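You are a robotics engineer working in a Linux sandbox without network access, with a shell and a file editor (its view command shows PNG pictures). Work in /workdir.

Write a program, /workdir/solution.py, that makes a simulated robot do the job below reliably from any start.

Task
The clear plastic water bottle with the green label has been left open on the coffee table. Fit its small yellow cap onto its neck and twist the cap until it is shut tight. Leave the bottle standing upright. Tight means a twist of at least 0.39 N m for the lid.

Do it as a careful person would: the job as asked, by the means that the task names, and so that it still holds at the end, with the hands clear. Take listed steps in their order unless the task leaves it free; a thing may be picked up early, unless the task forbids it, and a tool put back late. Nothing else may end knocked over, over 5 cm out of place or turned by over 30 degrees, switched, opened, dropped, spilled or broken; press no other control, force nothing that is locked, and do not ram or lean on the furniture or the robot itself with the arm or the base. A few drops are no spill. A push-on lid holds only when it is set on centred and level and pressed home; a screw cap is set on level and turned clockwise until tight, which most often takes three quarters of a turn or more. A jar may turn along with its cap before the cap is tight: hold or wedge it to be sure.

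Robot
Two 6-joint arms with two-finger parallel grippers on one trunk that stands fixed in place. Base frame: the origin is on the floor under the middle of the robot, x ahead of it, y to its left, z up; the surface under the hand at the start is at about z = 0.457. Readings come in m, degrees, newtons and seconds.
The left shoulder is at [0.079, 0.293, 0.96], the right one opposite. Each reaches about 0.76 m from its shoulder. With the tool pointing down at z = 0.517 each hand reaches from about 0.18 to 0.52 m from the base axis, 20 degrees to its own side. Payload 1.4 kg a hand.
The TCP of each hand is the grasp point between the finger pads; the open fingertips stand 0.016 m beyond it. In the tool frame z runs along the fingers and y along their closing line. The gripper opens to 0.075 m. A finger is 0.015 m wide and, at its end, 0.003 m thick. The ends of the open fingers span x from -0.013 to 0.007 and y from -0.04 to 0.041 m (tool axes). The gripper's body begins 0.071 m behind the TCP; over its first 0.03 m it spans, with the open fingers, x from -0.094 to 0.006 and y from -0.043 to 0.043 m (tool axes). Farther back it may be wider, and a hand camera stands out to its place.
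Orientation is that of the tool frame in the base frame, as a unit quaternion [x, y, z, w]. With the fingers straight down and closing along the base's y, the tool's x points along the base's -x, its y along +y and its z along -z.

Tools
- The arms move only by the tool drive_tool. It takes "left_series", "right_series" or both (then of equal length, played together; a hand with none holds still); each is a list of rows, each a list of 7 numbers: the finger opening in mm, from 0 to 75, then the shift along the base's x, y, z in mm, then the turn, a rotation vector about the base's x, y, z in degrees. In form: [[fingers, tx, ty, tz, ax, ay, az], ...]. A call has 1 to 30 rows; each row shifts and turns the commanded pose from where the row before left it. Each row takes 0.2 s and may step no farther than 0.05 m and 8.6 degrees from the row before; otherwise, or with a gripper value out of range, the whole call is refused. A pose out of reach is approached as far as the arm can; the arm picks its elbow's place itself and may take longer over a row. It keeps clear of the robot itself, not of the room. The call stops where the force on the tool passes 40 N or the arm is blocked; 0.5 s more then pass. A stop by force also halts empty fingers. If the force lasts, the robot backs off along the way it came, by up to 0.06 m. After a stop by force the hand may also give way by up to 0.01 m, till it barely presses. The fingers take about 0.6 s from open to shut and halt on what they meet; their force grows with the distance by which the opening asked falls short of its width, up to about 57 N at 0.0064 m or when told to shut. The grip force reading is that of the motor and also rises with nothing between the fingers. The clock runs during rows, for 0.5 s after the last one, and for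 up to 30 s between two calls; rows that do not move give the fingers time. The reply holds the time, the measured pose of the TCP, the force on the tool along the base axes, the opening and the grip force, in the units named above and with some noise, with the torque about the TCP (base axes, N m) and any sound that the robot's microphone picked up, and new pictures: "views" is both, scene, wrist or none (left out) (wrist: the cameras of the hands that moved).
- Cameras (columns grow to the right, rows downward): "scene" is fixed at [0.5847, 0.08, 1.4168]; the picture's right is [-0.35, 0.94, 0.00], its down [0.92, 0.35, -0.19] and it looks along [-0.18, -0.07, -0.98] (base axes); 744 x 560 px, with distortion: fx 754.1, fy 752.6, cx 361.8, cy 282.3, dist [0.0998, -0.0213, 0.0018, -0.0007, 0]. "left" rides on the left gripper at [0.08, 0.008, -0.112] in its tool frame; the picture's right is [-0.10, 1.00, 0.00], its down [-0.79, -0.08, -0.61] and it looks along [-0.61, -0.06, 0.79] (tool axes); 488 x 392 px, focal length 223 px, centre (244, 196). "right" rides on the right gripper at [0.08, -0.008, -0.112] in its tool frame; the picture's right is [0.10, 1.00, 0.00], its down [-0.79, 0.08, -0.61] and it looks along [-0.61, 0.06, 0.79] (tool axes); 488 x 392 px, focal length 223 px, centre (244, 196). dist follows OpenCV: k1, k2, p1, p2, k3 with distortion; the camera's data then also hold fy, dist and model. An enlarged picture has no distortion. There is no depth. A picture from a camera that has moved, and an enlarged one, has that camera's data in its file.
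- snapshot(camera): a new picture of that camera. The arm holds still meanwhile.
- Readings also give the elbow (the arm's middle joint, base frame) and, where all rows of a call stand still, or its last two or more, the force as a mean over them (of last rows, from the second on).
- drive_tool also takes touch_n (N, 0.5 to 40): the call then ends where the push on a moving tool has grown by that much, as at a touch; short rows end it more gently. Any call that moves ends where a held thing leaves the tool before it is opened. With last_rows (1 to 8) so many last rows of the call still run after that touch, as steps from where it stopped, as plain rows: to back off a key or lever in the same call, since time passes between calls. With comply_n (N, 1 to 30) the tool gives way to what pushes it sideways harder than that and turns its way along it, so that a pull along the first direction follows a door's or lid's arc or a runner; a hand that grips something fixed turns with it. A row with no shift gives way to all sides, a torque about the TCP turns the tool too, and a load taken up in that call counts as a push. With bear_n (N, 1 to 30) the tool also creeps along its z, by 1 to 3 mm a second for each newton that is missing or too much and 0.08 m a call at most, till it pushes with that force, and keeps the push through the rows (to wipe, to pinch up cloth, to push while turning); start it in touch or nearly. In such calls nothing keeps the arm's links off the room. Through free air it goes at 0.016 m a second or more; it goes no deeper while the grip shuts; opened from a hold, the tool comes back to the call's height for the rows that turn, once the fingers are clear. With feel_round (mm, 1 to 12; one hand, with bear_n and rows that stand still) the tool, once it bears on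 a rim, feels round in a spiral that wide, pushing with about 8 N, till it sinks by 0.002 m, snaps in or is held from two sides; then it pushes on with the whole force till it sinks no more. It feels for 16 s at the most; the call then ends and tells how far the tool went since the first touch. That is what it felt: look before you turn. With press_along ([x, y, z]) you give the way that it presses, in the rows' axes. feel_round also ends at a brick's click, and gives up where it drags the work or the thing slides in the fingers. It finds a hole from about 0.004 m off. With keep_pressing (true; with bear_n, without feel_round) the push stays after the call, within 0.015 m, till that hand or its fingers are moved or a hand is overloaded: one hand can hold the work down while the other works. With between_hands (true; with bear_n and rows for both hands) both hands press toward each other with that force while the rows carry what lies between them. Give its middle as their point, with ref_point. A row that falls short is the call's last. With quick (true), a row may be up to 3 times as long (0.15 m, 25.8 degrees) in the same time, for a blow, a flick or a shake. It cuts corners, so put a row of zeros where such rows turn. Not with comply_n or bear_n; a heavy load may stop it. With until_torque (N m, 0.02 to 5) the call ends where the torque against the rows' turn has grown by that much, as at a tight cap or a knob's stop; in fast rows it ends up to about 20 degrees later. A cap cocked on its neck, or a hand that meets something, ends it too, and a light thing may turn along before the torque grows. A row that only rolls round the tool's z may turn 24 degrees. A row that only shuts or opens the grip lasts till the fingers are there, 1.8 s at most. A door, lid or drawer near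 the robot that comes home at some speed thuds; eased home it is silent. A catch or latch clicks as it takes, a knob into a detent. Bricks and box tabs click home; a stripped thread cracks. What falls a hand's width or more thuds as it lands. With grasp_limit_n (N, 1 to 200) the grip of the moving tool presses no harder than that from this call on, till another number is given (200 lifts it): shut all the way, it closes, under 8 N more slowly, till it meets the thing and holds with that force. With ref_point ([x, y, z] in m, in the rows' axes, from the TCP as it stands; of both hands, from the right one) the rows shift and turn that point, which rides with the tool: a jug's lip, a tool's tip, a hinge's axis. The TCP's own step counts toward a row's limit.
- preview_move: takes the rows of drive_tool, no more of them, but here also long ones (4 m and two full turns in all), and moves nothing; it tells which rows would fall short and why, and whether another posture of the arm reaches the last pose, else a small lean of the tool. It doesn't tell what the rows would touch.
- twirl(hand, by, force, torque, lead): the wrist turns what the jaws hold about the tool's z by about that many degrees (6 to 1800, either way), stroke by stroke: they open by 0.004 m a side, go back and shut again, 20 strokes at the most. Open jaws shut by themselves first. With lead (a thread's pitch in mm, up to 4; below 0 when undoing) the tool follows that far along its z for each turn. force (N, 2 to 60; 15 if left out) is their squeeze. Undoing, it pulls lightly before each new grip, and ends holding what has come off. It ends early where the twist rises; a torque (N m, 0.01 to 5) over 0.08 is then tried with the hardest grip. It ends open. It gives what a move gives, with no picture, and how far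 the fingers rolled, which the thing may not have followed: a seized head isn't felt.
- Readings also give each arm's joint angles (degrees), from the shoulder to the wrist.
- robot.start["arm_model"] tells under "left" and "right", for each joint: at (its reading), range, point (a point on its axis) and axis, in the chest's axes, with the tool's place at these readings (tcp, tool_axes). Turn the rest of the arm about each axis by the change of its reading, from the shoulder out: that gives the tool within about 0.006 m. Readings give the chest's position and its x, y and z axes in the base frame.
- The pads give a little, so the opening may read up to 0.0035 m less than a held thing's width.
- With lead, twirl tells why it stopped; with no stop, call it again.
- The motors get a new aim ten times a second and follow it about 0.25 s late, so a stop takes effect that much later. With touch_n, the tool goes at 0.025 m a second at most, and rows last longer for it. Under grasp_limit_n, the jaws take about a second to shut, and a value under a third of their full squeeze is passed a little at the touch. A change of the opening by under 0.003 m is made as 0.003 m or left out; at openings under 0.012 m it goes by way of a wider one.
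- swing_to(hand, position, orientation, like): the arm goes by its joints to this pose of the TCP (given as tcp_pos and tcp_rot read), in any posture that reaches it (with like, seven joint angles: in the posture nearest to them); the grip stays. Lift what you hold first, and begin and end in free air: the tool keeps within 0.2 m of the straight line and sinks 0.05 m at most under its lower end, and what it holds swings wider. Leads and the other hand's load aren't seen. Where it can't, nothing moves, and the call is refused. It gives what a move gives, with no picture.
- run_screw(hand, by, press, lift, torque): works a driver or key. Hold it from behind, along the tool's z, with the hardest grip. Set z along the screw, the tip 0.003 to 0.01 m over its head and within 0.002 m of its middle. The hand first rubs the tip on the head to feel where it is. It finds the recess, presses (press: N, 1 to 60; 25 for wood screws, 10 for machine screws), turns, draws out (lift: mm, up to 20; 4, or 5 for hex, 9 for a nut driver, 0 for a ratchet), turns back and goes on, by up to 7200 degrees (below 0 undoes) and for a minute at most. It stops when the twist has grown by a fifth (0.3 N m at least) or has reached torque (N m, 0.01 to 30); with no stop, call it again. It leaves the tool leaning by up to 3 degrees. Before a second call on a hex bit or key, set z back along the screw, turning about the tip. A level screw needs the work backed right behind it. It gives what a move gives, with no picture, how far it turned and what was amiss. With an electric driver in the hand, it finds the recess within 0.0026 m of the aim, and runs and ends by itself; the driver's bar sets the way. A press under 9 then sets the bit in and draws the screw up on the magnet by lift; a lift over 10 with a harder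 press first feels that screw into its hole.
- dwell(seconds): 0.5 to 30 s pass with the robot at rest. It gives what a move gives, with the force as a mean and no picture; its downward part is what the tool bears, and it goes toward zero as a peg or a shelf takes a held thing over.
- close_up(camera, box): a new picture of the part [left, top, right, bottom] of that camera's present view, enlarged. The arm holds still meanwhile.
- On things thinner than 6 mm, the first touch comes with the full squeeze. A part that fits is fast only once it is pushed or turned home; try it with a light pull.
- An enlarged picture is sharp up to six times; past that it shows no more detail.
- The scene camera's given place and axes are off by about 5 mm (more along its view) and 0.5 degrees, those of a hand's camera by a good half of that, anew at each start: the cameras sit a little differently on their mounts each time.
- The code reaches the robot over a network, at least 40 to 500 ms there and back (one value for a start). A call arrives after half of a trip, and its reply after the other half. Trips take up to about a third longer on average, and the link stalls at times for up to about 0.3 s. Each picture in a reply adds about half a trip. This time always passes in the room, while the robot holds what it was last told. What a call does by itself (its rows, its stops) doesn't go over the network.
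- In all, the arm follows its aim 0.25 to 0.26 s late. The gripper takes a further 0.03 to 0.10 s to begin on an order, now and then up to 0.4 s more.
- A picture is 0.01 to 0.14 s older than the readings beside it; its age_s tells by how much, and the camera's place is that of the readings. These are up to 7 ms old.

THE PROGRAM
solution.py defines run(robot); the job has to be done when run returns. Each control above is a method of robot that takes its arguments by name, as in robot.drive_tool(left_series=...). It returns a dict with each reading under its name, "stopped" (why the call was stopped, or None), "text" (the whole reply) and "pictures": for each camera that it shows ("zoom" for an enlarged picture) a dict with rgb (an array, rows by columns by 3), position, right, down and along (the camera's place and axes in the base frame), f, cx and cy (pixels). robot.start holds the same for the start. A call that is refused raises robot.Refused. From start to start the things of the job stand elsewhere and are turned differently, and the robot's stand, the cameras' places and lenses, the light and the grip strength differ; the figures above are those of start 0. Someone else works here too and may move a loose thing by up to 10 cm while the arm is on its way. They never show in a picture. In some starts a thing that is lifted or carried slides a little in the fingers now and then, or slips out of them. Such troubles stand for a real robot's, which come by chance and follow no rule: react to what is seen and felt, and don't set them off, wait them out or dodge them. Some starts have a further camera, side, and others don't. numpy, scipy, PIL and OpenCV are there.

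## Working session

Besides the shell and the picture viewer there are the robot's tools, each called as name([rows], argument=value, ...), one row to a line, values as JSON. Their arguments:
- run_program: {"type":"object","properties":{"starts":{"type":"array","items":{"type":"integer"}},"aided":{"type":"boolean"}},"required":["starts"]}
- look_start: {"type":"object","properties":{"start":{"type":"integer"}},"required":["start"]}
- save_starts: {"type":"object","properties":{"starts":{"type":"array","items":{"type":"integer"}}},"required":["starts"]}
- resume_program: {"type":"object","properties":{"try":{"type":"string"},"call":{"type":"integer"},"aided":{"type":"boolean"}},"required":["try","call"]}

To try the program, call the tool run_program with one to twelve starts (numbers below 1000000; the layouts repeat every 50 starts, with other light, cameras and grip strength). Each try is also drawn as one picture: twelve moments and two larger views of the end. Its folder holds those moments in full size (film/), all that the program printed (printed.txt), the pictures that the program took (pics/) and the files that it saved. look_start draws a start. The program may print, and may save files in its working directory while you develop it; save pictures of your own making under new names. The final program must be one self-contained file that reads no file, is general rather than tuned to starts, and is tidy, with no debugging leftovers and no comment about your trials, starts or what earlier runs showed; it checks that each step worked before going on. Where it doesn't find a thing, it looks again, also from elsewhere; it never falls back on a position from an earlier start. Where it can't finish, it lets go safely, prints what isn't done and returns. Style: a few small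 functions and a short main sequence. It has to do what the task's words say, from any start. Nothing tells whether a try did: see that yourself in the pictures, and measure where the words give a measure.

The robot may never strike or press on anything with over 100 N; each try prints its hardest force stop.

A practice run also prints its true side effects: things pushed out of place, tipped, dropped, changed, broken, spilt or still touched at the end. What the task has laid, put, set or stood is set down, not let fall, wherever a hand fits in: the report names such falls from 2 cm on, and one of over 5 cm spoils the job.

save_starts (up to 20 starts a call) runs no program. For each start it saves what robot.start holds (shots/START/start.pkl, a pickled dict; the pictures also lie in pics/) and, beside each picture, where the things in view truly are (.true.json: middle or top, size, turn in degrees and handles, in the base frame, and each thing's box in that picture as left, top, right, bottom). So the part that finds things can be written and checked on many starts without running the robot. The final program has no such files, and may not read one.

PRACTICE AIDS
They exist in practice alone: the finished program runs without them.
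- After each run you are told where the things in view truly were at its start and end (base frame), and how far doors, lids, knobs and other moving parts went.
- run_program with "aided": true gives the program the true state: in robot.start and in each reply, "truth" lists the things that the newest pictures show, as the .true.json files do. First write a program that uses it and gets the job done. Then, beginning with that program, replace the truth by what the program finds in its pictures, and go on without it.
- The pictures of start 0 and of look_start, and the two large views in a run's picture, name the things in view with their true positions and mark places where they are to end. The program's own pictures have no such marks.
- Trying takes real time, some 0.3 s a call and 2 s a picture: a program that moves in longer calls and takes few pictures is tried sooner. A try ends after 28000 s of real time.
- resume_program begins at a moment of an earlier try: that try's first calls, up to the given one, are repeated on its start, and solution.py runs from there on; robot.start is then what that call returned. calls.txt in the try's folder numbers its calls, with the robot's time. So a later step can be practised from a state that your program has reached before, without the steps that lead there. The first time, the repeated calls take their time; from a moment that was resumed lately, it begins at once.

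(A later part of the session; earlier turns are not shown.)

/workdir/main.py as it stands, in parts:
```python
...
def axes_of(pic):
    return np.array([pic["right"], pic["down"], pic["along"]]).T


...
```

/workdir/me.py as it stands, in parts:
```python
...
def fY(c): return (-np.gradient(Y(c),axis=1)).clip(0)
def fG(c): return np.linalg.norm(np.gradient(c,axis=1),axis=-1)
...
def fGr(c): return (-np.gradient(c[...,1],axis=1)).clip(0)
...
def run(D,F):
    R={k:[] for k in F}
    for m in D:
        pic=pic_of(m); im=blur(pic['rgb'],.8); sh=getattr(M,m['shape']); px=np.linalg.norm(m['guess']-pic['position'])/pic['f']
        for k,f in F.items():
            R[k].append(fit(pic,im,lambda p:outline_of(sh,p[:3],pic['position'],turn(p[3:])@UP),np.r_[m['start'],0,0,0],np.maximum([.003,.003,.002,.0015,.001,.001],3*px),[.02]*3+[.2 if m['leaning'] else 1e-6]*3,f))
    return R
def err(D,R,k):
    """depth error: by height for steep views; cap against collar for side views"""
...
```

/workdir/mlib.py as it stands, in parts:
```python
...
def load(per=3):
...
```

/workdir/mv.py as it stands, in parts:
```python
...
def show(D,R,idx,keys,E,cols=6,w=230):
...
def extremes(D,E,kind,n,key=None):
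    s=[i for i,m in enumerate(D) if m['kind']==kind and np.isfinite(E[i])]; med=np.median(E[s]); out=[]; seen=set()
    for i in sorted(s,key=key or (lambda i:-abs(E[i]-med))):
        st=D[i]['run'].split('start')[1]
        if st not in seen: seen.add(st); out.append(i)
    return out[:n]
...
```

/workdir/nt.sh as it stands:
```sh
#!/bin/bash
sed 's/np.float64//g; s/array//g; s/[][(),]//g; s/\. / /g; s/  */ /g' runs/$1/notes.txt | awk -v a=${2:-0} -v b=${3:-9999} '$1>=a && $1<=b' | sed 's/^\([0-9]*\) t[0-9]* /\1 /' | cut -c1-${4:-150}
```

View /workdir/m.png

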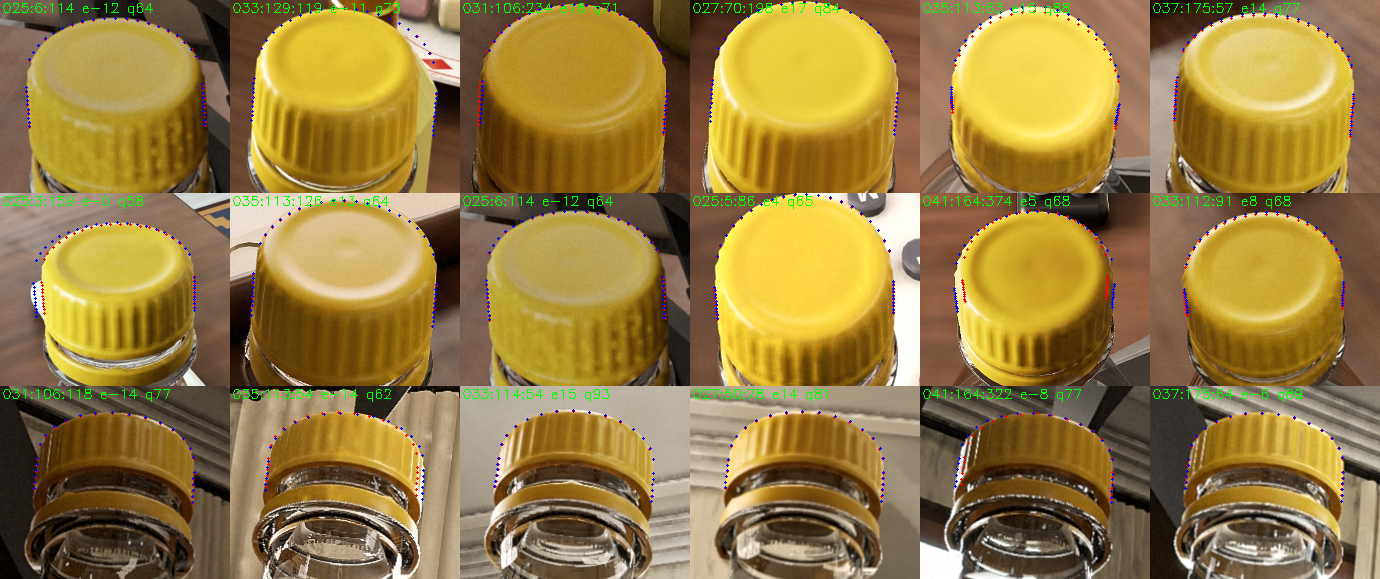

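```bash
cd /workdir; cat > mc.py <<'EOF'
from me import *
D=pickle.load(open('md.pkl','rb')); R=pickle.load(open('mr.pkl','rb'))
R.update(run(D,{'Y+.3G':lambda c:fY(c)+.3*fG(c),'Y+.5Gr':lambda c:fY(c)+.5*fGr(c),'Y+.3G+.3Gr':lambda c:fY(c)+.3*fG(c)+.3*fGr(c)})); pickle.dump(R,open('mr.pkl','wb'))
K=np.array([m['kind'] for m in D]); dist={k:np.array([np.linalg.norm(r[0][:3]-m['pic']['position']) for r,m in zip(R[k],D)])*1000 for k in R}
con=np.median([dist[k] for k in ('Y','Y+.5G','Y+B','Y+Gr','G')],axis=0); like=np.array([m['like'] for m in D])
keys=['Y','Y+.3G','Y+.5G','Y+.5Gr','Y+Gr','Y+.3G+.3Gr']; print(' '*26,*['%-16s'%k for k in keys])
for kind in sorted(set(K)):
    s=(K==kind)&(like>.4)
    if s.sum()<10: continue
    print('%-22s%3d'%(kind,s.sum()),*['%3d>3%% %3d q%2d/%2d'%((abs(dist[k]/con-1)[s]>.03).sum(),(np.array([r[1] for r in R[k]])[s]<.5).sum(),*100*np.percentile(np.array([r[1] for r in R[k]])[s],[5,50])) for k in keys])
EOF
python3 mc.py; ./nt.sh 041_start164 11 77 125 | grep -E "grain|rel|measure|settle|grip" | sed -n '1,2p;7,11p' ; ./nt.sh 041_start164 50 77 150 | grep -E "grain|rel|measure|settle|grip"
```

```text
                           Y                Y+.3G            Y+.5G            Y+.5Gr           Y+Gr             Y+.3G+.3Gr      
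CAP/far                71   0>3%   0 q72/82   0>3%   0 q72/81   0>3%   0 q72/80   0>3%   0 q71/80   0>3%   0 q70/79   0>3%   0 q71/79
CAP/scene              43   0>3%   0 q77/83   0>3%   0 q78/83   0>3%   0 q77/84   0>3%   0 q77/82   0>3%   0 q76/82   0>3%   0 q77/83
CAP/side               44   0>3%   0 q66/74   0>3%   0 q64/70   0>3%   0 q63/69   0>3%   0 q63/68   0>3%   0 q62/67   0>3%   0 q63/69
CAP/top                22   0>3%   0 q69/73   0>3%   0 q66/70   0>3%   0 q65/70   0>3%   0 q65/69   0>3%   0 q65/68   0>3%   0 q65/70
CAPPED/far             15   0>3%   2 q48/66   0>3%   0 q53/80   0>3%   3 q48/76   0>3%   2 q48/76   0>3%   4 q44/70   0>3%   4 q46/74
CAPPED/scene           22   0>3%   0 q59/81   0>3%   0 q76/87   0>3%   0 q76/87   0>3%   0 q77/86   0>3%   0 q75/85   0>3%   0 q78/88
CAPPED_FROM_BELOW/far  60  11>3%   0 q61/74   7>3%   0 q65/83   5>3%   0 q63/85   0>3%   0 q77/90   1>3%   0 q69/86   1>3%   0 q78/87
CAPPED_FROM_NEAR/far   10   0>3%   0 q76/82   0>3%   0 q77/88   0>3%   0 q75/87   1>3%   0 q69/87   1>3%   0 q72/87   0>3%   0 q74/87
CAPPED_FROM_NEAR/top  147  23>3%   6 q51/83   2>3%   0 q74/84   0>3%   0 q73/83   1>3%   0 q73/83   2>3%   0 q69/82   1>3%   0 q73/83
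CAP_FROM_ASIDE/held   148  10>3%   8 q50/80   1>3%  12 q48/78   1>3%  13 q47/75   2>3%  11 q47/75   1>3%  28 q45/62   1>3%  14 q47/76
CAP_FROM_ASIDE/neck    46   1>3%   1 q77/85   0>3%   1 q69/84   0>3%   1 q56/79   1>3%   2 q54/76   2>3%   7 q48/61   0>3%   0 q56/77
CAP_FROM_ASIDE/table   72   0>3%   0 q63/70   0>3%   0 q58/68   0>3%   0 q57/66   0>3%   0 q58/68   0>3%   1 q58/65   0>3%   0 q58/67
COLLAR/far             71   0>3%   0 q68/82   0>3%   0 q75/85   0>3%   0 q74/85   0>3%   0 q72/85   0>3%   0 q69/82   0>3%   0 q75/86
COLLAR/held            47   0>3%   0 q74/81   0>3%   0 q75/84   0>3%   0 q69/83   0>3%   0 q73/84   1>3%   0 q68/80   0>3%   0 q74/85
COLLAR/scene           70   1>3%   1 q60/72   0>3%   0 q62/76   0>3%   0 q67/80   0>3%   0 q65/76   0>3%   0 q65/76   0>3%   0 q65/79
COLLAR_FROM_ASIDE/held148   6>3%   0 q76/84   5>3%   0 q67/79   2>3%   2 q57/73   5>3%   2 q67/80   7>3%  10 q48/68   5>3%   2 q59/78
COLLAR_FROM_ASIDE/side 47   0>3%   0 q80/86   0>3%   0 q65/79   0>3%   1 q55/71   0>3%   0 q67/82   0>3%   6 q42/72   0>3%   0 q57/79
fake                   66   3>3%  31 q21/55   2>3%  31 q20/53   1>3%  31 q19/54   3>3%  32 q20/53   3>3%  33 q19/51   1>3%  31 q21/51
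11 measure cap ok 527.3 18.3 449.5 d 6.3 -0.7 -14 lean 0 -0 q0.82 l1.00 | lid 516 21 463 y-135 t0 bot 470 207 563 y-21 t0
15 grain 0.5 -1.4 6.9 -0.3 0.4 0.7 sd 0.7 0.7 0.5
20 grip 0 20 right 520.8 17.4 462.5 lag 3.8 3 5.5 F -5.7 -4.8 8.9 w 0.0309 16.6
25 grain None
26 measure bottle ok 479.8 206.6 653.5 d 2.5 2.9 -3.5 lean 0 -0 q0.68 l0.76 | lid 470 202 752 y-120 t1 bot 470 207 563 y-21 t
29 rel 14.7 -2.2 32.2 L -3.6 -3.9 T -0.1 -1.4 35.0 t7/0 N -3.2 0.8 4.4 lag 3.0 ld 1.2 -0.0 1.0 q 85 76
32 rel 14.6 3.1 40.8 L -0.9 -7.8 T -0.2 5.0 42.0 t12/0 N -1.4 -2.8 1.6 lag 6.7 ld 0.7 -0.4 3.5 q 80 68
50 rel 15.1 -1.1 17.5 L -0.5 -10.4 T -1.4 0.1 19.0 t13/0 N -0.4 0.6 -0.1 lag 10.0 ld 0.1 -0.6 5.9 q 78 73
52 rel 14.8 -1.0 14.7 L -0.4 -9.4 T -1.4 0.1 16.0 t13/0 N -0.3 1.3 0.2 lag 7.9 ld 0.1 -0.7 5.9 q 80 78
53 grip 55 right 478 202.3 677.1 lag 2.4 1.7 8.1 F -0.4 -0.2 -0.3 w 0.0547 0.0
55 rel 25.8 -2.6 8.1 L -2.1 -0.6 T 0.0 0.0 13.0 t0/0 N 1.0 1.3 0.4 lag -5.7 ld 0.1 -0.6 5.9 q 69 70
75 settle right 456.7 132 586.2 miss -2 -1 -1 sag -0.1 0.1 -0.3 -0.1 -0.1 -0 
76 grain None
77 measure bottle ok 482.3 212.1 681.4 d 2.5 14.4 12.4 lean -0 0 q0.66 l0.79 | lid 470 207 670 y-123 t0 bot 470 207 563 y-21 t0
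```

```bash
cd /workdir; cat > mw.py <<'EOF'
from mv import *
D=pickle.load(open('md.pkl','rb')); R=pickle.load(open('mr.pkl','rb')); k='Y+.3G'; E=err(D,R,k)
a=extremes(D,E,'CAP_FROM_ASIDE/held',6,lambda i:R[k][i][1])
b=[i for i,m in enumerate(D) if '164' in m['run'] and 'ASIDE' in m['shape'] and m['kind'].endswith(('neck','side','held'))]; b=b[:2]+b[9:11]+b[-2:]
E2=np.nan_to_num(E); c=extremes(D,E,'CAP_FROM_ASIDE/held',3)+extremes(D,E,'CAP_FROM_ASIDE/neck',3)
show(D,R,a+b+c,['Y',k],E2)
EOF
python3 mw.py
```

```text
(no output)
```

View /workdir/m.png

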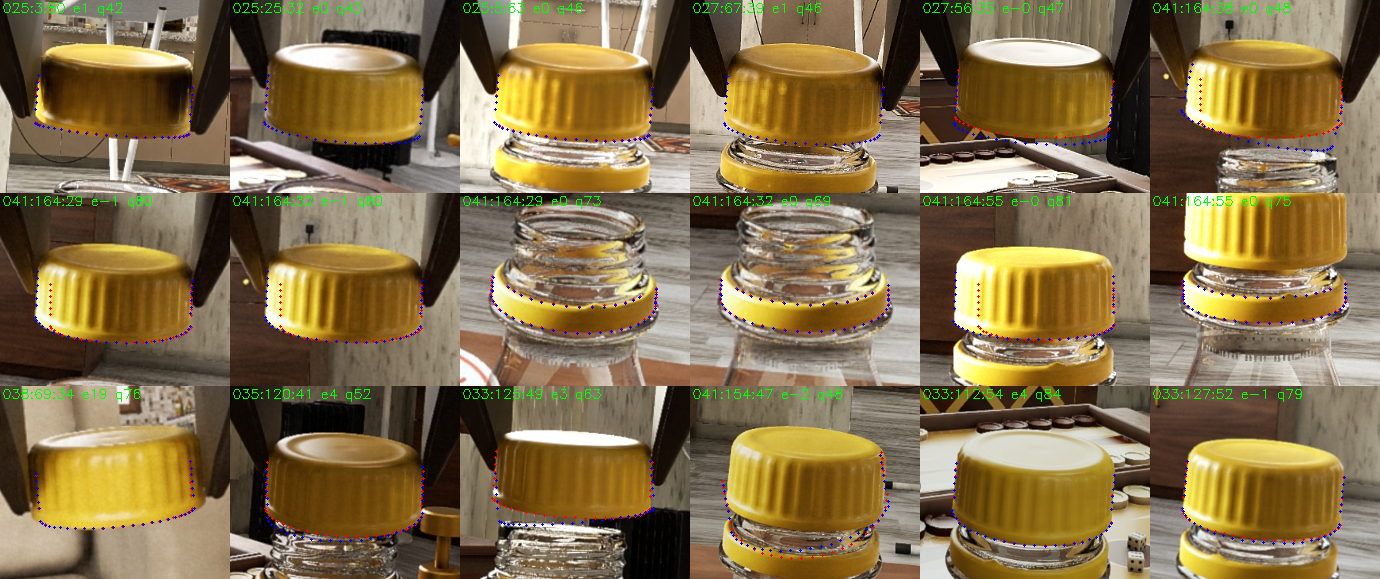

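```bash
cd /workdir; cat > mx.py <<'EOF'
from mv import *
D=pickle.load(open('md.pkl','rb')); R=pickle.load(open('mr.pkl','rb'))
for i,m in enumerate(D):
    if m['kind'] in('CAP_FROM_ASIDE/held','CAP_FROM_ASIDE/neck') and R['Y'][i][1]<.6:
        pic=m['pic']; ax=axes_of(pic); f=lambda v:np.round(1000*(v-m['guess'])@ax,1)
        print(m['run'],m['n'],'q%.2f'%R['Y'][i][1],'start',f(m['start']),'fit',f(R['Y'][i][0][:3]),np.degrees(R['Y'][i][0][3:]),'old',None if m['old'] is None else (f(m['old'][:3]),np.degrees(m['old'][3:])),m['leaning'])
EOF
python3 mx.py | sed 's/array//g; s/_start/:/' | cut -c1-190 | head -16
```

```text
025:20 42 q0.49 start [ 0.8 -4.2 -0. ] fit [ 0.5 -4.5  0.9] [ 0. -0. -0.] old (([ 0.4, -3.3,  0.4]), ([ 6.6, -1. , -0.8])) False
025:25 32 q0.45 start [-0.1 -7.1 -0. ] fit [ 0.1 -5.8 -2. ] [ 0. -0. -0.] old (([-0.1, -3.9, -2.4]), ([ 9.1, -0.1,  0.6])) False
025:25 36 q0.59 start [ 0.3 -6.9 -0. ] fit [ 0.4 -5.7 -2.2] [ 0. -0. -0.] old (([ 0.3, -4. , -2.4]), ([ 7.8, -0.4,  0.8])) False
025:25 42 q0.57 start [ 0.1 -5.9 -0. ] fit [ 0.4 -6.  -2.1] [ 0. -0. -0.] old (([ 0.3, -4.5, -2.1]), ([ 7.2, -0.6,  1.7])) False
025:26 29 q0.57 start [ 1.2 -4.8 -0. ] fit [ 1.2 -3.2 -1.7] [ 0. -0. -0.] old (([ 1.1, -2. , -1.9]), ([ 3.8, -5.7,  0.5])) False
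025:26 33 q0.54 start [ 0.8 -4.2 -0. ] fit [ 1.3 -3.4 -1.3] [-0. -0. -0.] old (([ 1.2, -2.3, -1.6]), ([ 3.5, -5.6,  0.5])) False
025:26 39 q0.54 start [ 1.6 -3.4 -0. ] fit [ 1.7 -3.3 -1.2] [ 0. -0. -0.] old (([ 1.6, -2. , -1.5]), ([ 4. , -6.1,  0.1])) False
025:3 54 q0.45 start [-0.3 -1.5 -0. ] fit [-0.7 -1.  14.7] [ 0. -0.  0.] old (([-0.9,  0.7, 13.7]), ([ 4.7, -6. ,  0.7])) False
025:3 80 q0.40 start [ 1.3 -1.7 -0. ] fit [ 0.1 -0.9 14.2] [ 0. -0. -0.] old (([-0.1,  0.9, 13.1]), ([ 5.5, -7.2,  0.2])) False
025:5 29 q0.52 start [ 0.6 -3.3  0. ] fit [ 0.5 -2.9  2.8] [ 0. -0. -0.] old (([ 0.4, -1.4,  2.1]), ([ 4.3, -6.1,  0.1])) False
025:5 47 q0.52 start [ 1.5 -4.8  0. ] fit [ 1.2 -4.2  2.4] [ 0. -0. -0.] old (([ 1.1, -2.7,  2. ]), ([ 4.5, -6.2, -0.8])) False
025:5 63 q0.44 start [ 0.4 -4.2  0. ] fit [ 0.5 -4.2  2.2] [ 0. -0. -0.] old (([ 0.4, -2.5,  1.6]), ([ 5.1, -6.8, -1.3])) False
025:6 35 q0.54 start [-0.1 -1.7 -0. ] fit [ 0.4 -2.3  1.2] [ 0. -0. -0.] old (([ 0.3, -0.9,  0.9]), ([ 7. , -0.1,  0.1])) False
025:6 39 q0.51 start [ 0.2 -1.3 -0. ] fit [ 0.5 -2.5  1.1] [ 0. -0. -0.] old (([ 0.4, -1.1,  0.6]), ([ 6.8,  0.2, -0.6])) False
025:6 45 q0.48 start [ 0.4 -2.7 -0. ] fit [ 0.5 -2.6  1.9] [ 0. -0. -0.] old (([ 0.4, -1.1,  1.4]), ([ 7.7,  0.3, -0.8])) False
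027:50 45 q0.50 start [-0.2 -3.6  0. ] fit [ 0.  -1.   0.5] [ 0. -0. -0.] old (([-0. ,  0.2,  0.4]), ([ 4.2, -5.1, -1.2])) False
```

```bash
cd /workdir; ls; wc -l main.py; sed -n 1,330p main.py
```

```text
align.py
bk.py
core.py
creep.py
dev.py
devlib.py
e.py
ed1.py
ed2.py
ed3.py
edlib.py
exp.py
exp1.py
exp2.py
exp_phys.py
fitm.py
fitq.py
grab.py
gs.pkl
gs.py
gt.py
gu.py
gu0.pkl
gu1.pkl
gv.py
gw.py
hj.py
hk.py
hp.py
hq.pkl
hq.py
hr.py
hs.pkl
hs.py
ht.py
hu.py
hv.py
jj.py
jl.py
kin.py
lag.py
lagm.pkl
lagm.py
lagn.py
lago.py
lagp.py
lagq.py
lay.py
log.pkl
m.png
m0.png
m1.png
m2.png
main.py
main_v1.py
main_v10.py
main_v2.py
main_v3.py
main_v4.py
main_v5.py
main_v6.py
main_v7.py
main_v8.py
main_v9.py
mc.py
md.pkl
me.py
mlib.py
mont.py
mr.pkl
ms
ms.py
ms0.txt
ms1.txt
mv.py
mw.py
mx.py
notes.txt
nt.sh
off.py
ov.py
ow.py
ox.py
pics
pl.py
qs.py
rc.py
rd.py
replay.txt
runs
scenes.pkl
shots
sm.py
solution.py
start0
survey.py
t1.py
t10.py
t2.py
t3.py
t4.py
t5.py
t6.py
t7.py
t8.py
t9.py
tl.py
tw.sh
v1.py
v10.py
v11.py
v2.py
v3.py
v4.py
v5.py
v6.py
v7.py
v8.py
v9.py
vis.py
wd.py
927 main.py
"""Fit the yellow cap on the water bottle and twist it tight.

One hand picks the cap and sets it on the neck, the right hand then holds the bottle, and the left hand twists.
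A bottle that stands too near or too far for that is slid to a better spot, and back again once it is shut.
Places are those of the scene camera's frame; each arm learns its own offsets to it from its pictures.
"""
import re
from collections import namedtuple

import cv2
import numpy as np
from scipy.optimize import least_squares
from scipy.spatial.transform import Rotation

TABLE = 0.457
CRUISE = TABLE + 0.29
UP = np.array([0.0, 0.0, 1.0])
PINCH = np.array([0.002, 0.0, 0.012])
FINGER = np.array([[7, 54, -36], [7, 44.4, -13], [7, 39.6, 12], [-8, 37.5, 13], [-34.6, 37.5, -26]]) / 1000
ZONE = np.array([[x, y, TABLE + z] for x in (0.2, 0.72) for y in (-0.26, 0.32) for z in (0, 0.2)])
LOOKOUTS = [np.array([x, y, TABLE]) for x, y in ((0.52, -0.06), (0.46, 0.12), (0.34, 0.0))]
WORKPLACE = np.array([0.44, 0.08, TABLE])
SWERVES = 0, 0, 20, -20, 0, 40, -40, 0  # degrees by which each attempt varies the hands' headings
SEATED, ON_RIM = 0.0133, 0.0195  # heights of the cap's centre over the collar's
LEAN = 8  # degrees by which the cap's near edge hangs low as it is set on
TWIST = 0.47  # N m, with a margin over what counts as tight
BORNE = 2.7  # N of the bottle's weight that the hand takes while sliding it
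LEAST_BEND = 28  # degrees at the elbow; a straighter arm is unsteady
STIFFNESS = np.array([80, 80, 80, 10, 10, 10])  # N m for each radian by which a joint gives
FRICTION = np.array([0.2, 0.6, 0.25, 0.25, 0.3, 0.25])  # degrees by which each joint trails its command

# Outlines are strokes of (radius, first angle, last angle, first level, last level, points) in mm and degrees.
Shape = namedtuple("Shape", "name height fillet wall front strokes")
SIDES = (14.6, -85, -85, -4, 3, 6), (14.6, 85, 85, 3, -4, 6)
TOP, SKIRT = (14.5, -100, -260, 5, 5, 20), (14.6, 80, -80, -5.2, -5.2, 24)
CAP = Shape("cap", TABLE + 0.0065, 0.0015, 0.004, 0.008, (*SIDES, TOP, SKIRT))
CAP_FROM_ASIDE = CAP._replace(
    fillet=0.0007, strokes=((15.3, -85, -85, -4, 3, 6), (15.3, 85, 85, 3, -4, 6), (15.5, 80, -80, -6, -6, 24)))
CAPPED = Shape("bottle", TABLE + 0.212, 0.0015, 0.002, 0.008, (*SIDES, TOP, (14.5, 70, -70, -12.5, -12.5, 16)))
CAPPED_FROM_NEAR = CAPPED._replace(strokes=((14.6, -85, -85, -5, 3, 10), (14.6, 85, 85, 3, -5, 10), TOP))
CAPPED_FROM_BELOW = CAPPED._replace(strokes=(*SIDES, (14.5, -80, 80, 5, 5, 14)))
COLLAR_FROM_ASIDE = Shape("bottle", TABLE + 0.2, 0.0005, 0.0014, 0.0145, (
    (15.5, 88, -88, -1.5, -1.5, 24), (15.5, -85, -85, -1, 1.5, 4),
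    (14.5, -60, 60, 1.5, 1.5, 14), (15.5, 85, 85, 1.5, -1, 4)))
COLLAR = COLLAR_FROM_ASIDE._replace(
    strokes=(*COLLAR_FROM_ASIDE.strokes, (15.5, -92, -115, 1.5, 1.5, 5), (15.5, 115, 92, 1.5, 1.5, 5)))


class Trouble(Exception):
    """A step did not work out."""


def unit(vectors):
    return vectors / (np.linalg.norm(vectors, axis=-1, keepdims=True) + 1e-12)


def turn(vector):
    return cv2.Rodrigues(np.asarray(vector, float))[0]


def turn_between(start, end):
    return Rotation.from_matrix(end @ start.T).as_rotvec()


def ahead(heading):
    return np.array([np.cos(np.radians(heading)), np.sin(np.radians(heading)), 0])


def at_height(place, height):
    return np.array([place[0], place[1], height])


def apart(first, second):
    return np.linalg.norm((first - second)[..., :2], axis=-1)


def attitude(heading, tilt):
    """Tool axes with the fingers tilted from straight down toward a heading (degrees)."""
    return turn(np.radians(heading) * UP) @ turn([0, -np.radians(tilt), 0]) @ np.diag([-1.0, 1, -1])


def axes_of(pic):
    return np.array([pic["right"], pic["down"], pic["along"]]).T


def posed(pic, position, axes):
    return dict(pic, position=position, right=axes[:, 0], down=axes[:, 1], along=axes[:, 2])


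def shifted(pic, error):
    return posed(pic, pic["position"] + error[:3], turn(error[3:]) @ axes_of(pic))


def project(pic, points):
    local = (points - pic["position"]) @ axes_of(pic)
    flat = local[..., :2] / np.maximum(local[..., 2:], 1e-3)
    if "dist" in pic:
        r2 = np.minimum(np.square(flat).sum(-1, keepdims=True), 4)
        flat = flat * (1 + pic["dist"][0] * r2 + pic["dist"][1] * r2 ** 2)
    return flat * [pic["f"], pic.get("fy", pic["f"])] + [pic["cx"] - 0.5, pic["cy"] - 0.5]


def sample(pic, image, points):
    pixels = project(pic, points).astype(np.float32)
    return cv2.remap(image.astype(np.float32), pixels[..., 0], pixels[..., 1], cv2.INTER_LINEAR)


def blur(image, sigma):
    return cv2.GaussianBlur(image.astype(np.float32), (0, 0), sigma)


def plane(middle, spread, step):
    x, y = np.mgrid[-spread:spread:step, -spread:spread:step]
    return middle + np.dstack([x, y, 0 * x])


def bare_wood(pic, grid):
    """Brightness of a picture on a grid of the table's plane, and where that is bare wood not seen too flatly."""
    colours, rays = sample(pic, pic["rgb"], grid), grid - pic["position"]
    red, green, blue = np.moveaxis(blur(colours, 1), -1, 0) + 1
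    mask = (abs(red / green - 1.5) < 0.35) & (abs(green / blue - 1.38) < 0.33) & (red > 25)
    mask = cv2.erode(cv2.morphologyEx(mask.astype(np.float32), cv2.MORPH_OPEN, np.ones((15, 15))), np.ones((7, 7)))
    return np.log(colours.sum(-1) + 10), mask * (np.linalg.norm(rays, axis=-1) < -3 * rays[..., 2])


def grain(shade, mask, scale):
    fine, coarse = (blur(shade * mask, sigma) / (blur(mask, sigma) + 1e-3) for sigma in (scale, 4 * scale))
    return fine - coarse


def best_shift(fixed, moving, reach=30):
    """The shift in grid steps that lays the grain of one view of the wood best over that of another."""
    a, b = (np.sign(grain(shade, mask, 4)) * mask for shade, mask in (fixed, moving))
    fit = cv2.matchTemplate(np.pad(a, reach), b, cv2.TM_CCORR)
    return np.array(np.unravel_index(fit.argmax(), fit.shape)) - reach


def match_grain(scene, pic, step=0.002):
    """Error of a hand camera's pose and its covariance, by laying its view of the wood over the scene's."""
    grid, prior = plane(at_height(ZONE.mean(0), TABLE), 0.34, step), np.diag(np.repeat([0.02, 0.1], 3) ** -2)
    fixed, wood = bare_wood(scene, grid)
    error = np.r_[step * best_shift((fixed, wood), bare_wood(pic, grid)), np.zeros(4)]
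    for scale in [8] * 4 + [5] * 4 + [3] * 3 + [2] * 3 + [1.3] * 4:
        moving, mask = bare_wood(shifted(pic, error), grid)
        used = cv2.erode(wood * mask, np.ones((5, 5))) > 0
        if used.sum() < 1500:
            return None
        a, b = (g / g[used].std() for g in (grain(shade, wood * mask, scale) for shade in (fixed, moving)))
        slope, misfit = np.dstack(np.gradient((a + b) / 2, step))[used], (b - a)[used]
        rays = grid[used] - pic["position"] - error[:3]
        slope = np.c_[slope, -(slope * rays[:, :2]).sum(1) / rays[:, 2]]
        jac = -np.c_[slope, np.cross(rays, slope)]
        weight = 1 / (5 * np.median(abs(misfit)) ** 2 + misfit ** 2) / (5 * scale ** 2)
        spread = np.linalg.inv(jac.T * weight @ jac + prior)
        error -= spread @ (jac.T * weight @ misfit + prior @ error)
    sure = np.sign(a * b)[used].mean() > 0.33 and np.trace(spread[:3, :3]) < 0.003 ** 2
    return (error, spread) if sure else None


def edge_normals(lines, eye):
    return unit(np.cross(np.gradient(lines, axis=-2), lines - eye))


def fit_edges(pic, image, outline, start, reaches, freedom):
    """Place and turn (six numbers) that lay an outline on the picture's edges, and the share of it that fits."""
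    pose, prior = np.array(start), np.diag(np.array(freedom) ** -2.0)
    for reach in reaches:
        points, normals = outline(pose)
        steps = np.linspace(-reach, reach, 25)
        fall = -np.gradient(sample(pic, image, points[:, None] + steps[:, None] * normals[:, None]), axis=1)
        fall = np.linalg.norm(fall, axis=-1) if image.ndim == 3 else fall.clip(0)
        peak = (fall - 0.6 * fall.max(1, keepdims=True)).clip(0) + 1e-9
        offset, trust = peak @ steps / peak.sum(1), np.minimum(fall.max(1) / (np.median(fall.max(1)) + 1e-9), 1)
        jac, step = np.c_[normals, np.cross(points - pose[:3], normals)], np.zeros(6)
        for _ in range(5):
            weight = trust / ((reach / 4) ** 2 + (offset - jac @ step) ** 2)
            step = np.linalg.solve(jac.T * weight @ jac + prior, jac.T @ (weight * offset) + prior @ (start - pose))
        pose += step
    return pose, np.mean(trust * (abs(offset - jac @ step) < reach / 3))


def match_fingers(pic, place, rot):
    """How far the wide open fingers appear from where they belong, in the tool's axes."""
    lines = [np.linspace(*FINGER[k:k + 2], 11)[1:-1][::-side] * [1, side, 1] for side in (1, -1) for k in (0, 1, 3)]
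    lines, image = place + (np.array(lines) - PINCH) @ rot.T, blur(np.log(pic["rgb"] + 20.0), 0.7)
    points, normals = lines.reshape(-1, 3), edge_normals(lines, pic["position"]).reshape(-1, 3)
    shifts = np.mgrid[-9:10, -9:10, -9:10:3].reshape(3, -1).T / 1000 @ axes_of(pic).T
    inner, outer = (sample(pic, image, points + shifts[:, None] + reach * normals) for reach in (-0.001, 0.001))
    best = shifts[np.linalg.norm(inner - outer, axis=-1).clip(0, 0.4).mean(1).argmax()]
    pose, share = fit_edges(pic, image, lambda pose: (points + pose[:3], normals), np.r_[best, 0, 0, 0],
                            (0.002, 0.0015, 0.0015), [0.005] * 3 + [1e-6] * 3)
    return pose[:3] @ rot if share > 0.55 else None


def outline_of(shape, centres, eye, axis=UP):
    """Points on the outline of a round shape as the eye sees it, and their outward normals."""
    centres = centres[..., None, :]
    near = unit(eye - centres - ((eye - centres) @ axis)[..., None] * axis)
    lines = []
    for radius, first, last, low, high, count in shape.strokes:
        angles, levels = np.radians(np.linspace([first], [last], count)), np.linspace([low], [high], count)
        spokes = np.cos(angles) * near + np.sin(angles) * np.cross(axis, near)
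        lines.append(centres + (radius * spokes + levels * axis) / 1000)
    normals = np.concatenate([edge_normals(line, eye) for line in lines], -2)
    return np.concatenate(lines, -2) + shape.fillet * normals, normals


def yellow(pic):
    red, green, blue = np.moveaxis(blur(pic["rgb"], 0.8), -1, 0)
    return green - blue - 0.3 * abs(red - 1.2 * green)


def likeness(pic, shape, centres):
    """For each centre, how far the shape there is yellow inside and not outside, nor in a ring's hole (0 to 1)."""
    image, scores = yellow(pic), np.zeros(len(centres))
    purity = image / (blur(pic["rgb"][..., 1], 0.8) + 30)
    front = centres + shape.front * unit(at_height(pic["position"], centres[0, 2]) - centres)
    hopeful = np.flatnonzero(sample(pic, purity, front.reshape(-1, 1, 3)) > 0.15)
    if len(hopeful):
        points, normals = outline_of(shape, centres[hopeful], pic["position"])
        inside, outside, hole = (sample(pic, image, points + out * normals) for out in (-shape.wall, 0.002, -0.0055))
        contrast = inside - (np.maximum(outside, hole) if shape is COLLAR else outside)
        edged = (2 * contrast / (abs(inside).mean(1, keepdims=True) + 15)).clip(-0.5, 1).mean(1)
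        scores[hopeful] = edged * (sample(pic, purity, points - shape.wall * normals).mean(1) / 0.27).clip(0, 1)
    return scores


def candidates(pic, shape, middle, spread):
    """The few likeliest centres of a shape at its usual height."""
    centres = plane(at_height(middle, shape.height), spread, 0.0015).reshape(-1, 3)
    scores = np.concatenate([likeness(pic, shape, part) for part in np.array_split(centres, len(centres) // 30000 + 1)])
    for _ in range(3):
        best = centres[scores.argmax()]
        if scores.max() > 0.2:
            yield best
        scores[apart(centres, best) < 0.03] = 0


def measure(pic, shape, guess, leaning=False):
    """Centre and lean of a shape that a close-up shows near the guess, or None."""
    centres = guess + np.mgrid[-10:11, -10:11].reshape(2, -1).T / 1000 @ axes_of(pic).T[:2]
    scores, pixel = likeness(pic, shape, centres), np.linalg.norm(guess - pic["position"]) / pic["f"]
    pose, share = fit_edges(
        pic, yellow(pic), lambda pose: outline_of(shape, pose[:3], pic["position"], turn(pose[3:]) @ UP),
        np.r_[centres[scores > scores.max() - 0.03].mean(0), 0, 0, 0],
        np.maximum([0.003, 0.003, 0.002, 0.0015, 0.001, 0.001], 3 * pixel), [0.02] * 3 + [0.2 if leaning else 1e-6] * 3)
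    return pose if share > 0.5 and scores.max() > 0.4 else None


class Camera:
    """The scene camera."""

    def __init__(self, robot, name):
        self.robot, self.name, self.first = robot, name, robot.start["pictures"][name]

    def taken(self, pic):
        return pic

    def view(self):
        return self.first

    def look(self):
        return self.taken(self.robot.snapshot(camera=self.name)["pictures"][self.name])

    def close_up(self, *places):
        """An enlarged picture of these places and a little around them."""
        view = self.view()
        margin = 0.024 * (view["right"] + view["down"])
        corners = np.array([place + side * margin for place in places for side in (1, -1)])
        pixels, size = project(view, corners), np.array(view["rgb"].shape[1::-1])
        half = size / 2 * np.clip((np.ptp(pixels, axis=0) / size).max(), 1 / 6, 0.98)
        middle = np.clip((pixels.min(0) + pixels.max(0)) / 2, half, size - half)
        box = [int(v) for v in (*(middle - half), *(middle + half))]
        return self.taken(self.robot.close_up(camera=self.name, box=box)["pictures"]["zoom"])

    def spot(self, pic, shape, middle=ZONE.mean(0), spread=0.32):
        """Where a shape is that shows in the picture, if a close-up bears out its outline and its height."""
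        for guess in candidates(pic, shape, middle, spread):
            pose, eye = measure(self.close_up(guess), shape, guess), pic["position"]
            if pose is not None and abs(pose[2] - shape.height) < 0.02 + 0.022 * abs(eye[2] - shape.height):
                near = np.linalg.norm(guess - eye) < 0.2
                return pose[:3] if near else eye + (pose[:3] - eye) * (shape.height - eye[2]) / (pose[2] - eye[2])
        return None


class Hand(Camera):
    """An arm with its gripper and camera. Its place is that of the pinch point, corrected by the learnt offsets."""

    def __init__(self, robot, name):
        super().__init__(robot, name)
        model = {key: np.array(value, float) for key, value in robot.start["arm_model"][name].items()}
        chest, self.live = np.array(robot.start["chest position"]), np.linalg.norm(model["axis"], axis=1) > 0.5
        self.zero, self.axes = model["at"][self.live], model["axis"][self.live]
        self.low, self.high = (model["range"][self.live] + [0.3, -0.3]).T
        self.low[2] = LEAST_BEND
        self.pivots, self.home = model["point"][self.live] + chest, (model["tcp"] + chest, model["tool_axes"].T)
        self.offsets, self.doubt = np.zeros(12), np.diag(np.repeat([0.02, 0.04, 0.01, 0.0035], 3) ** 2)
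        self.read(robot.start)
        self.aim, self.sag, self.opening, self.other = self.reading, np.zeros(6), 75, None
        self.load = np.zeros(3)
        place, rot = self.reading
        self.mount = rot.T @ (self.first["position"] - place), rot.T @ axes_of(self.first)

    def read(self, reply):
        self.reply = {key[len(self.name) + 1:]: value for key, value in reply.items() if key.startswith(self.name)}
        self.joints = np.array(self.reply["joint angles"])[self.live]
        self.reading = np.array(self.reply["tcp_pos"]), Rotation.from_quat(self.reply["tcp_rot"]).as_matrix()

    def forward(self, joints):
        """Place, axes and Jacobian of the TCP at these joint readings."""
        rot, shift, pivots, axes = np.eye(3), np.zeros(3), [], []
        for axis, pivot, angle in zip(self.axes, self.pivots, np.radians(joints - self.zero)):
            pivots.append(rot @ pivot + shift)
            axes.append(rot @ axis)
            rot = rot @ turn(axis * angle)
            shift = pivots[-1] - rot @ pivot
        place = rot @ self.home[0] + shift
        return place, rot @ self.home[1], np.vstack([np.cross(axes, place - pivots).T, np.transpose(axes)])

    def solve(self, place, rot):
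        """Joint readings that come nearest to a pose of the TCP; its height counts most."""
        weight = np.array([1, 1, 3, 0.2, 0.2, 0.2])

        def miss(joints):
            now, now_rot, _ = self.forward(joints)
            return weight * np.r_[now - place, turn_between(rot, now_rot)]

        def slope(joints):
            return np.radians(weight[:, None] * self.forward(joints)[2])
```

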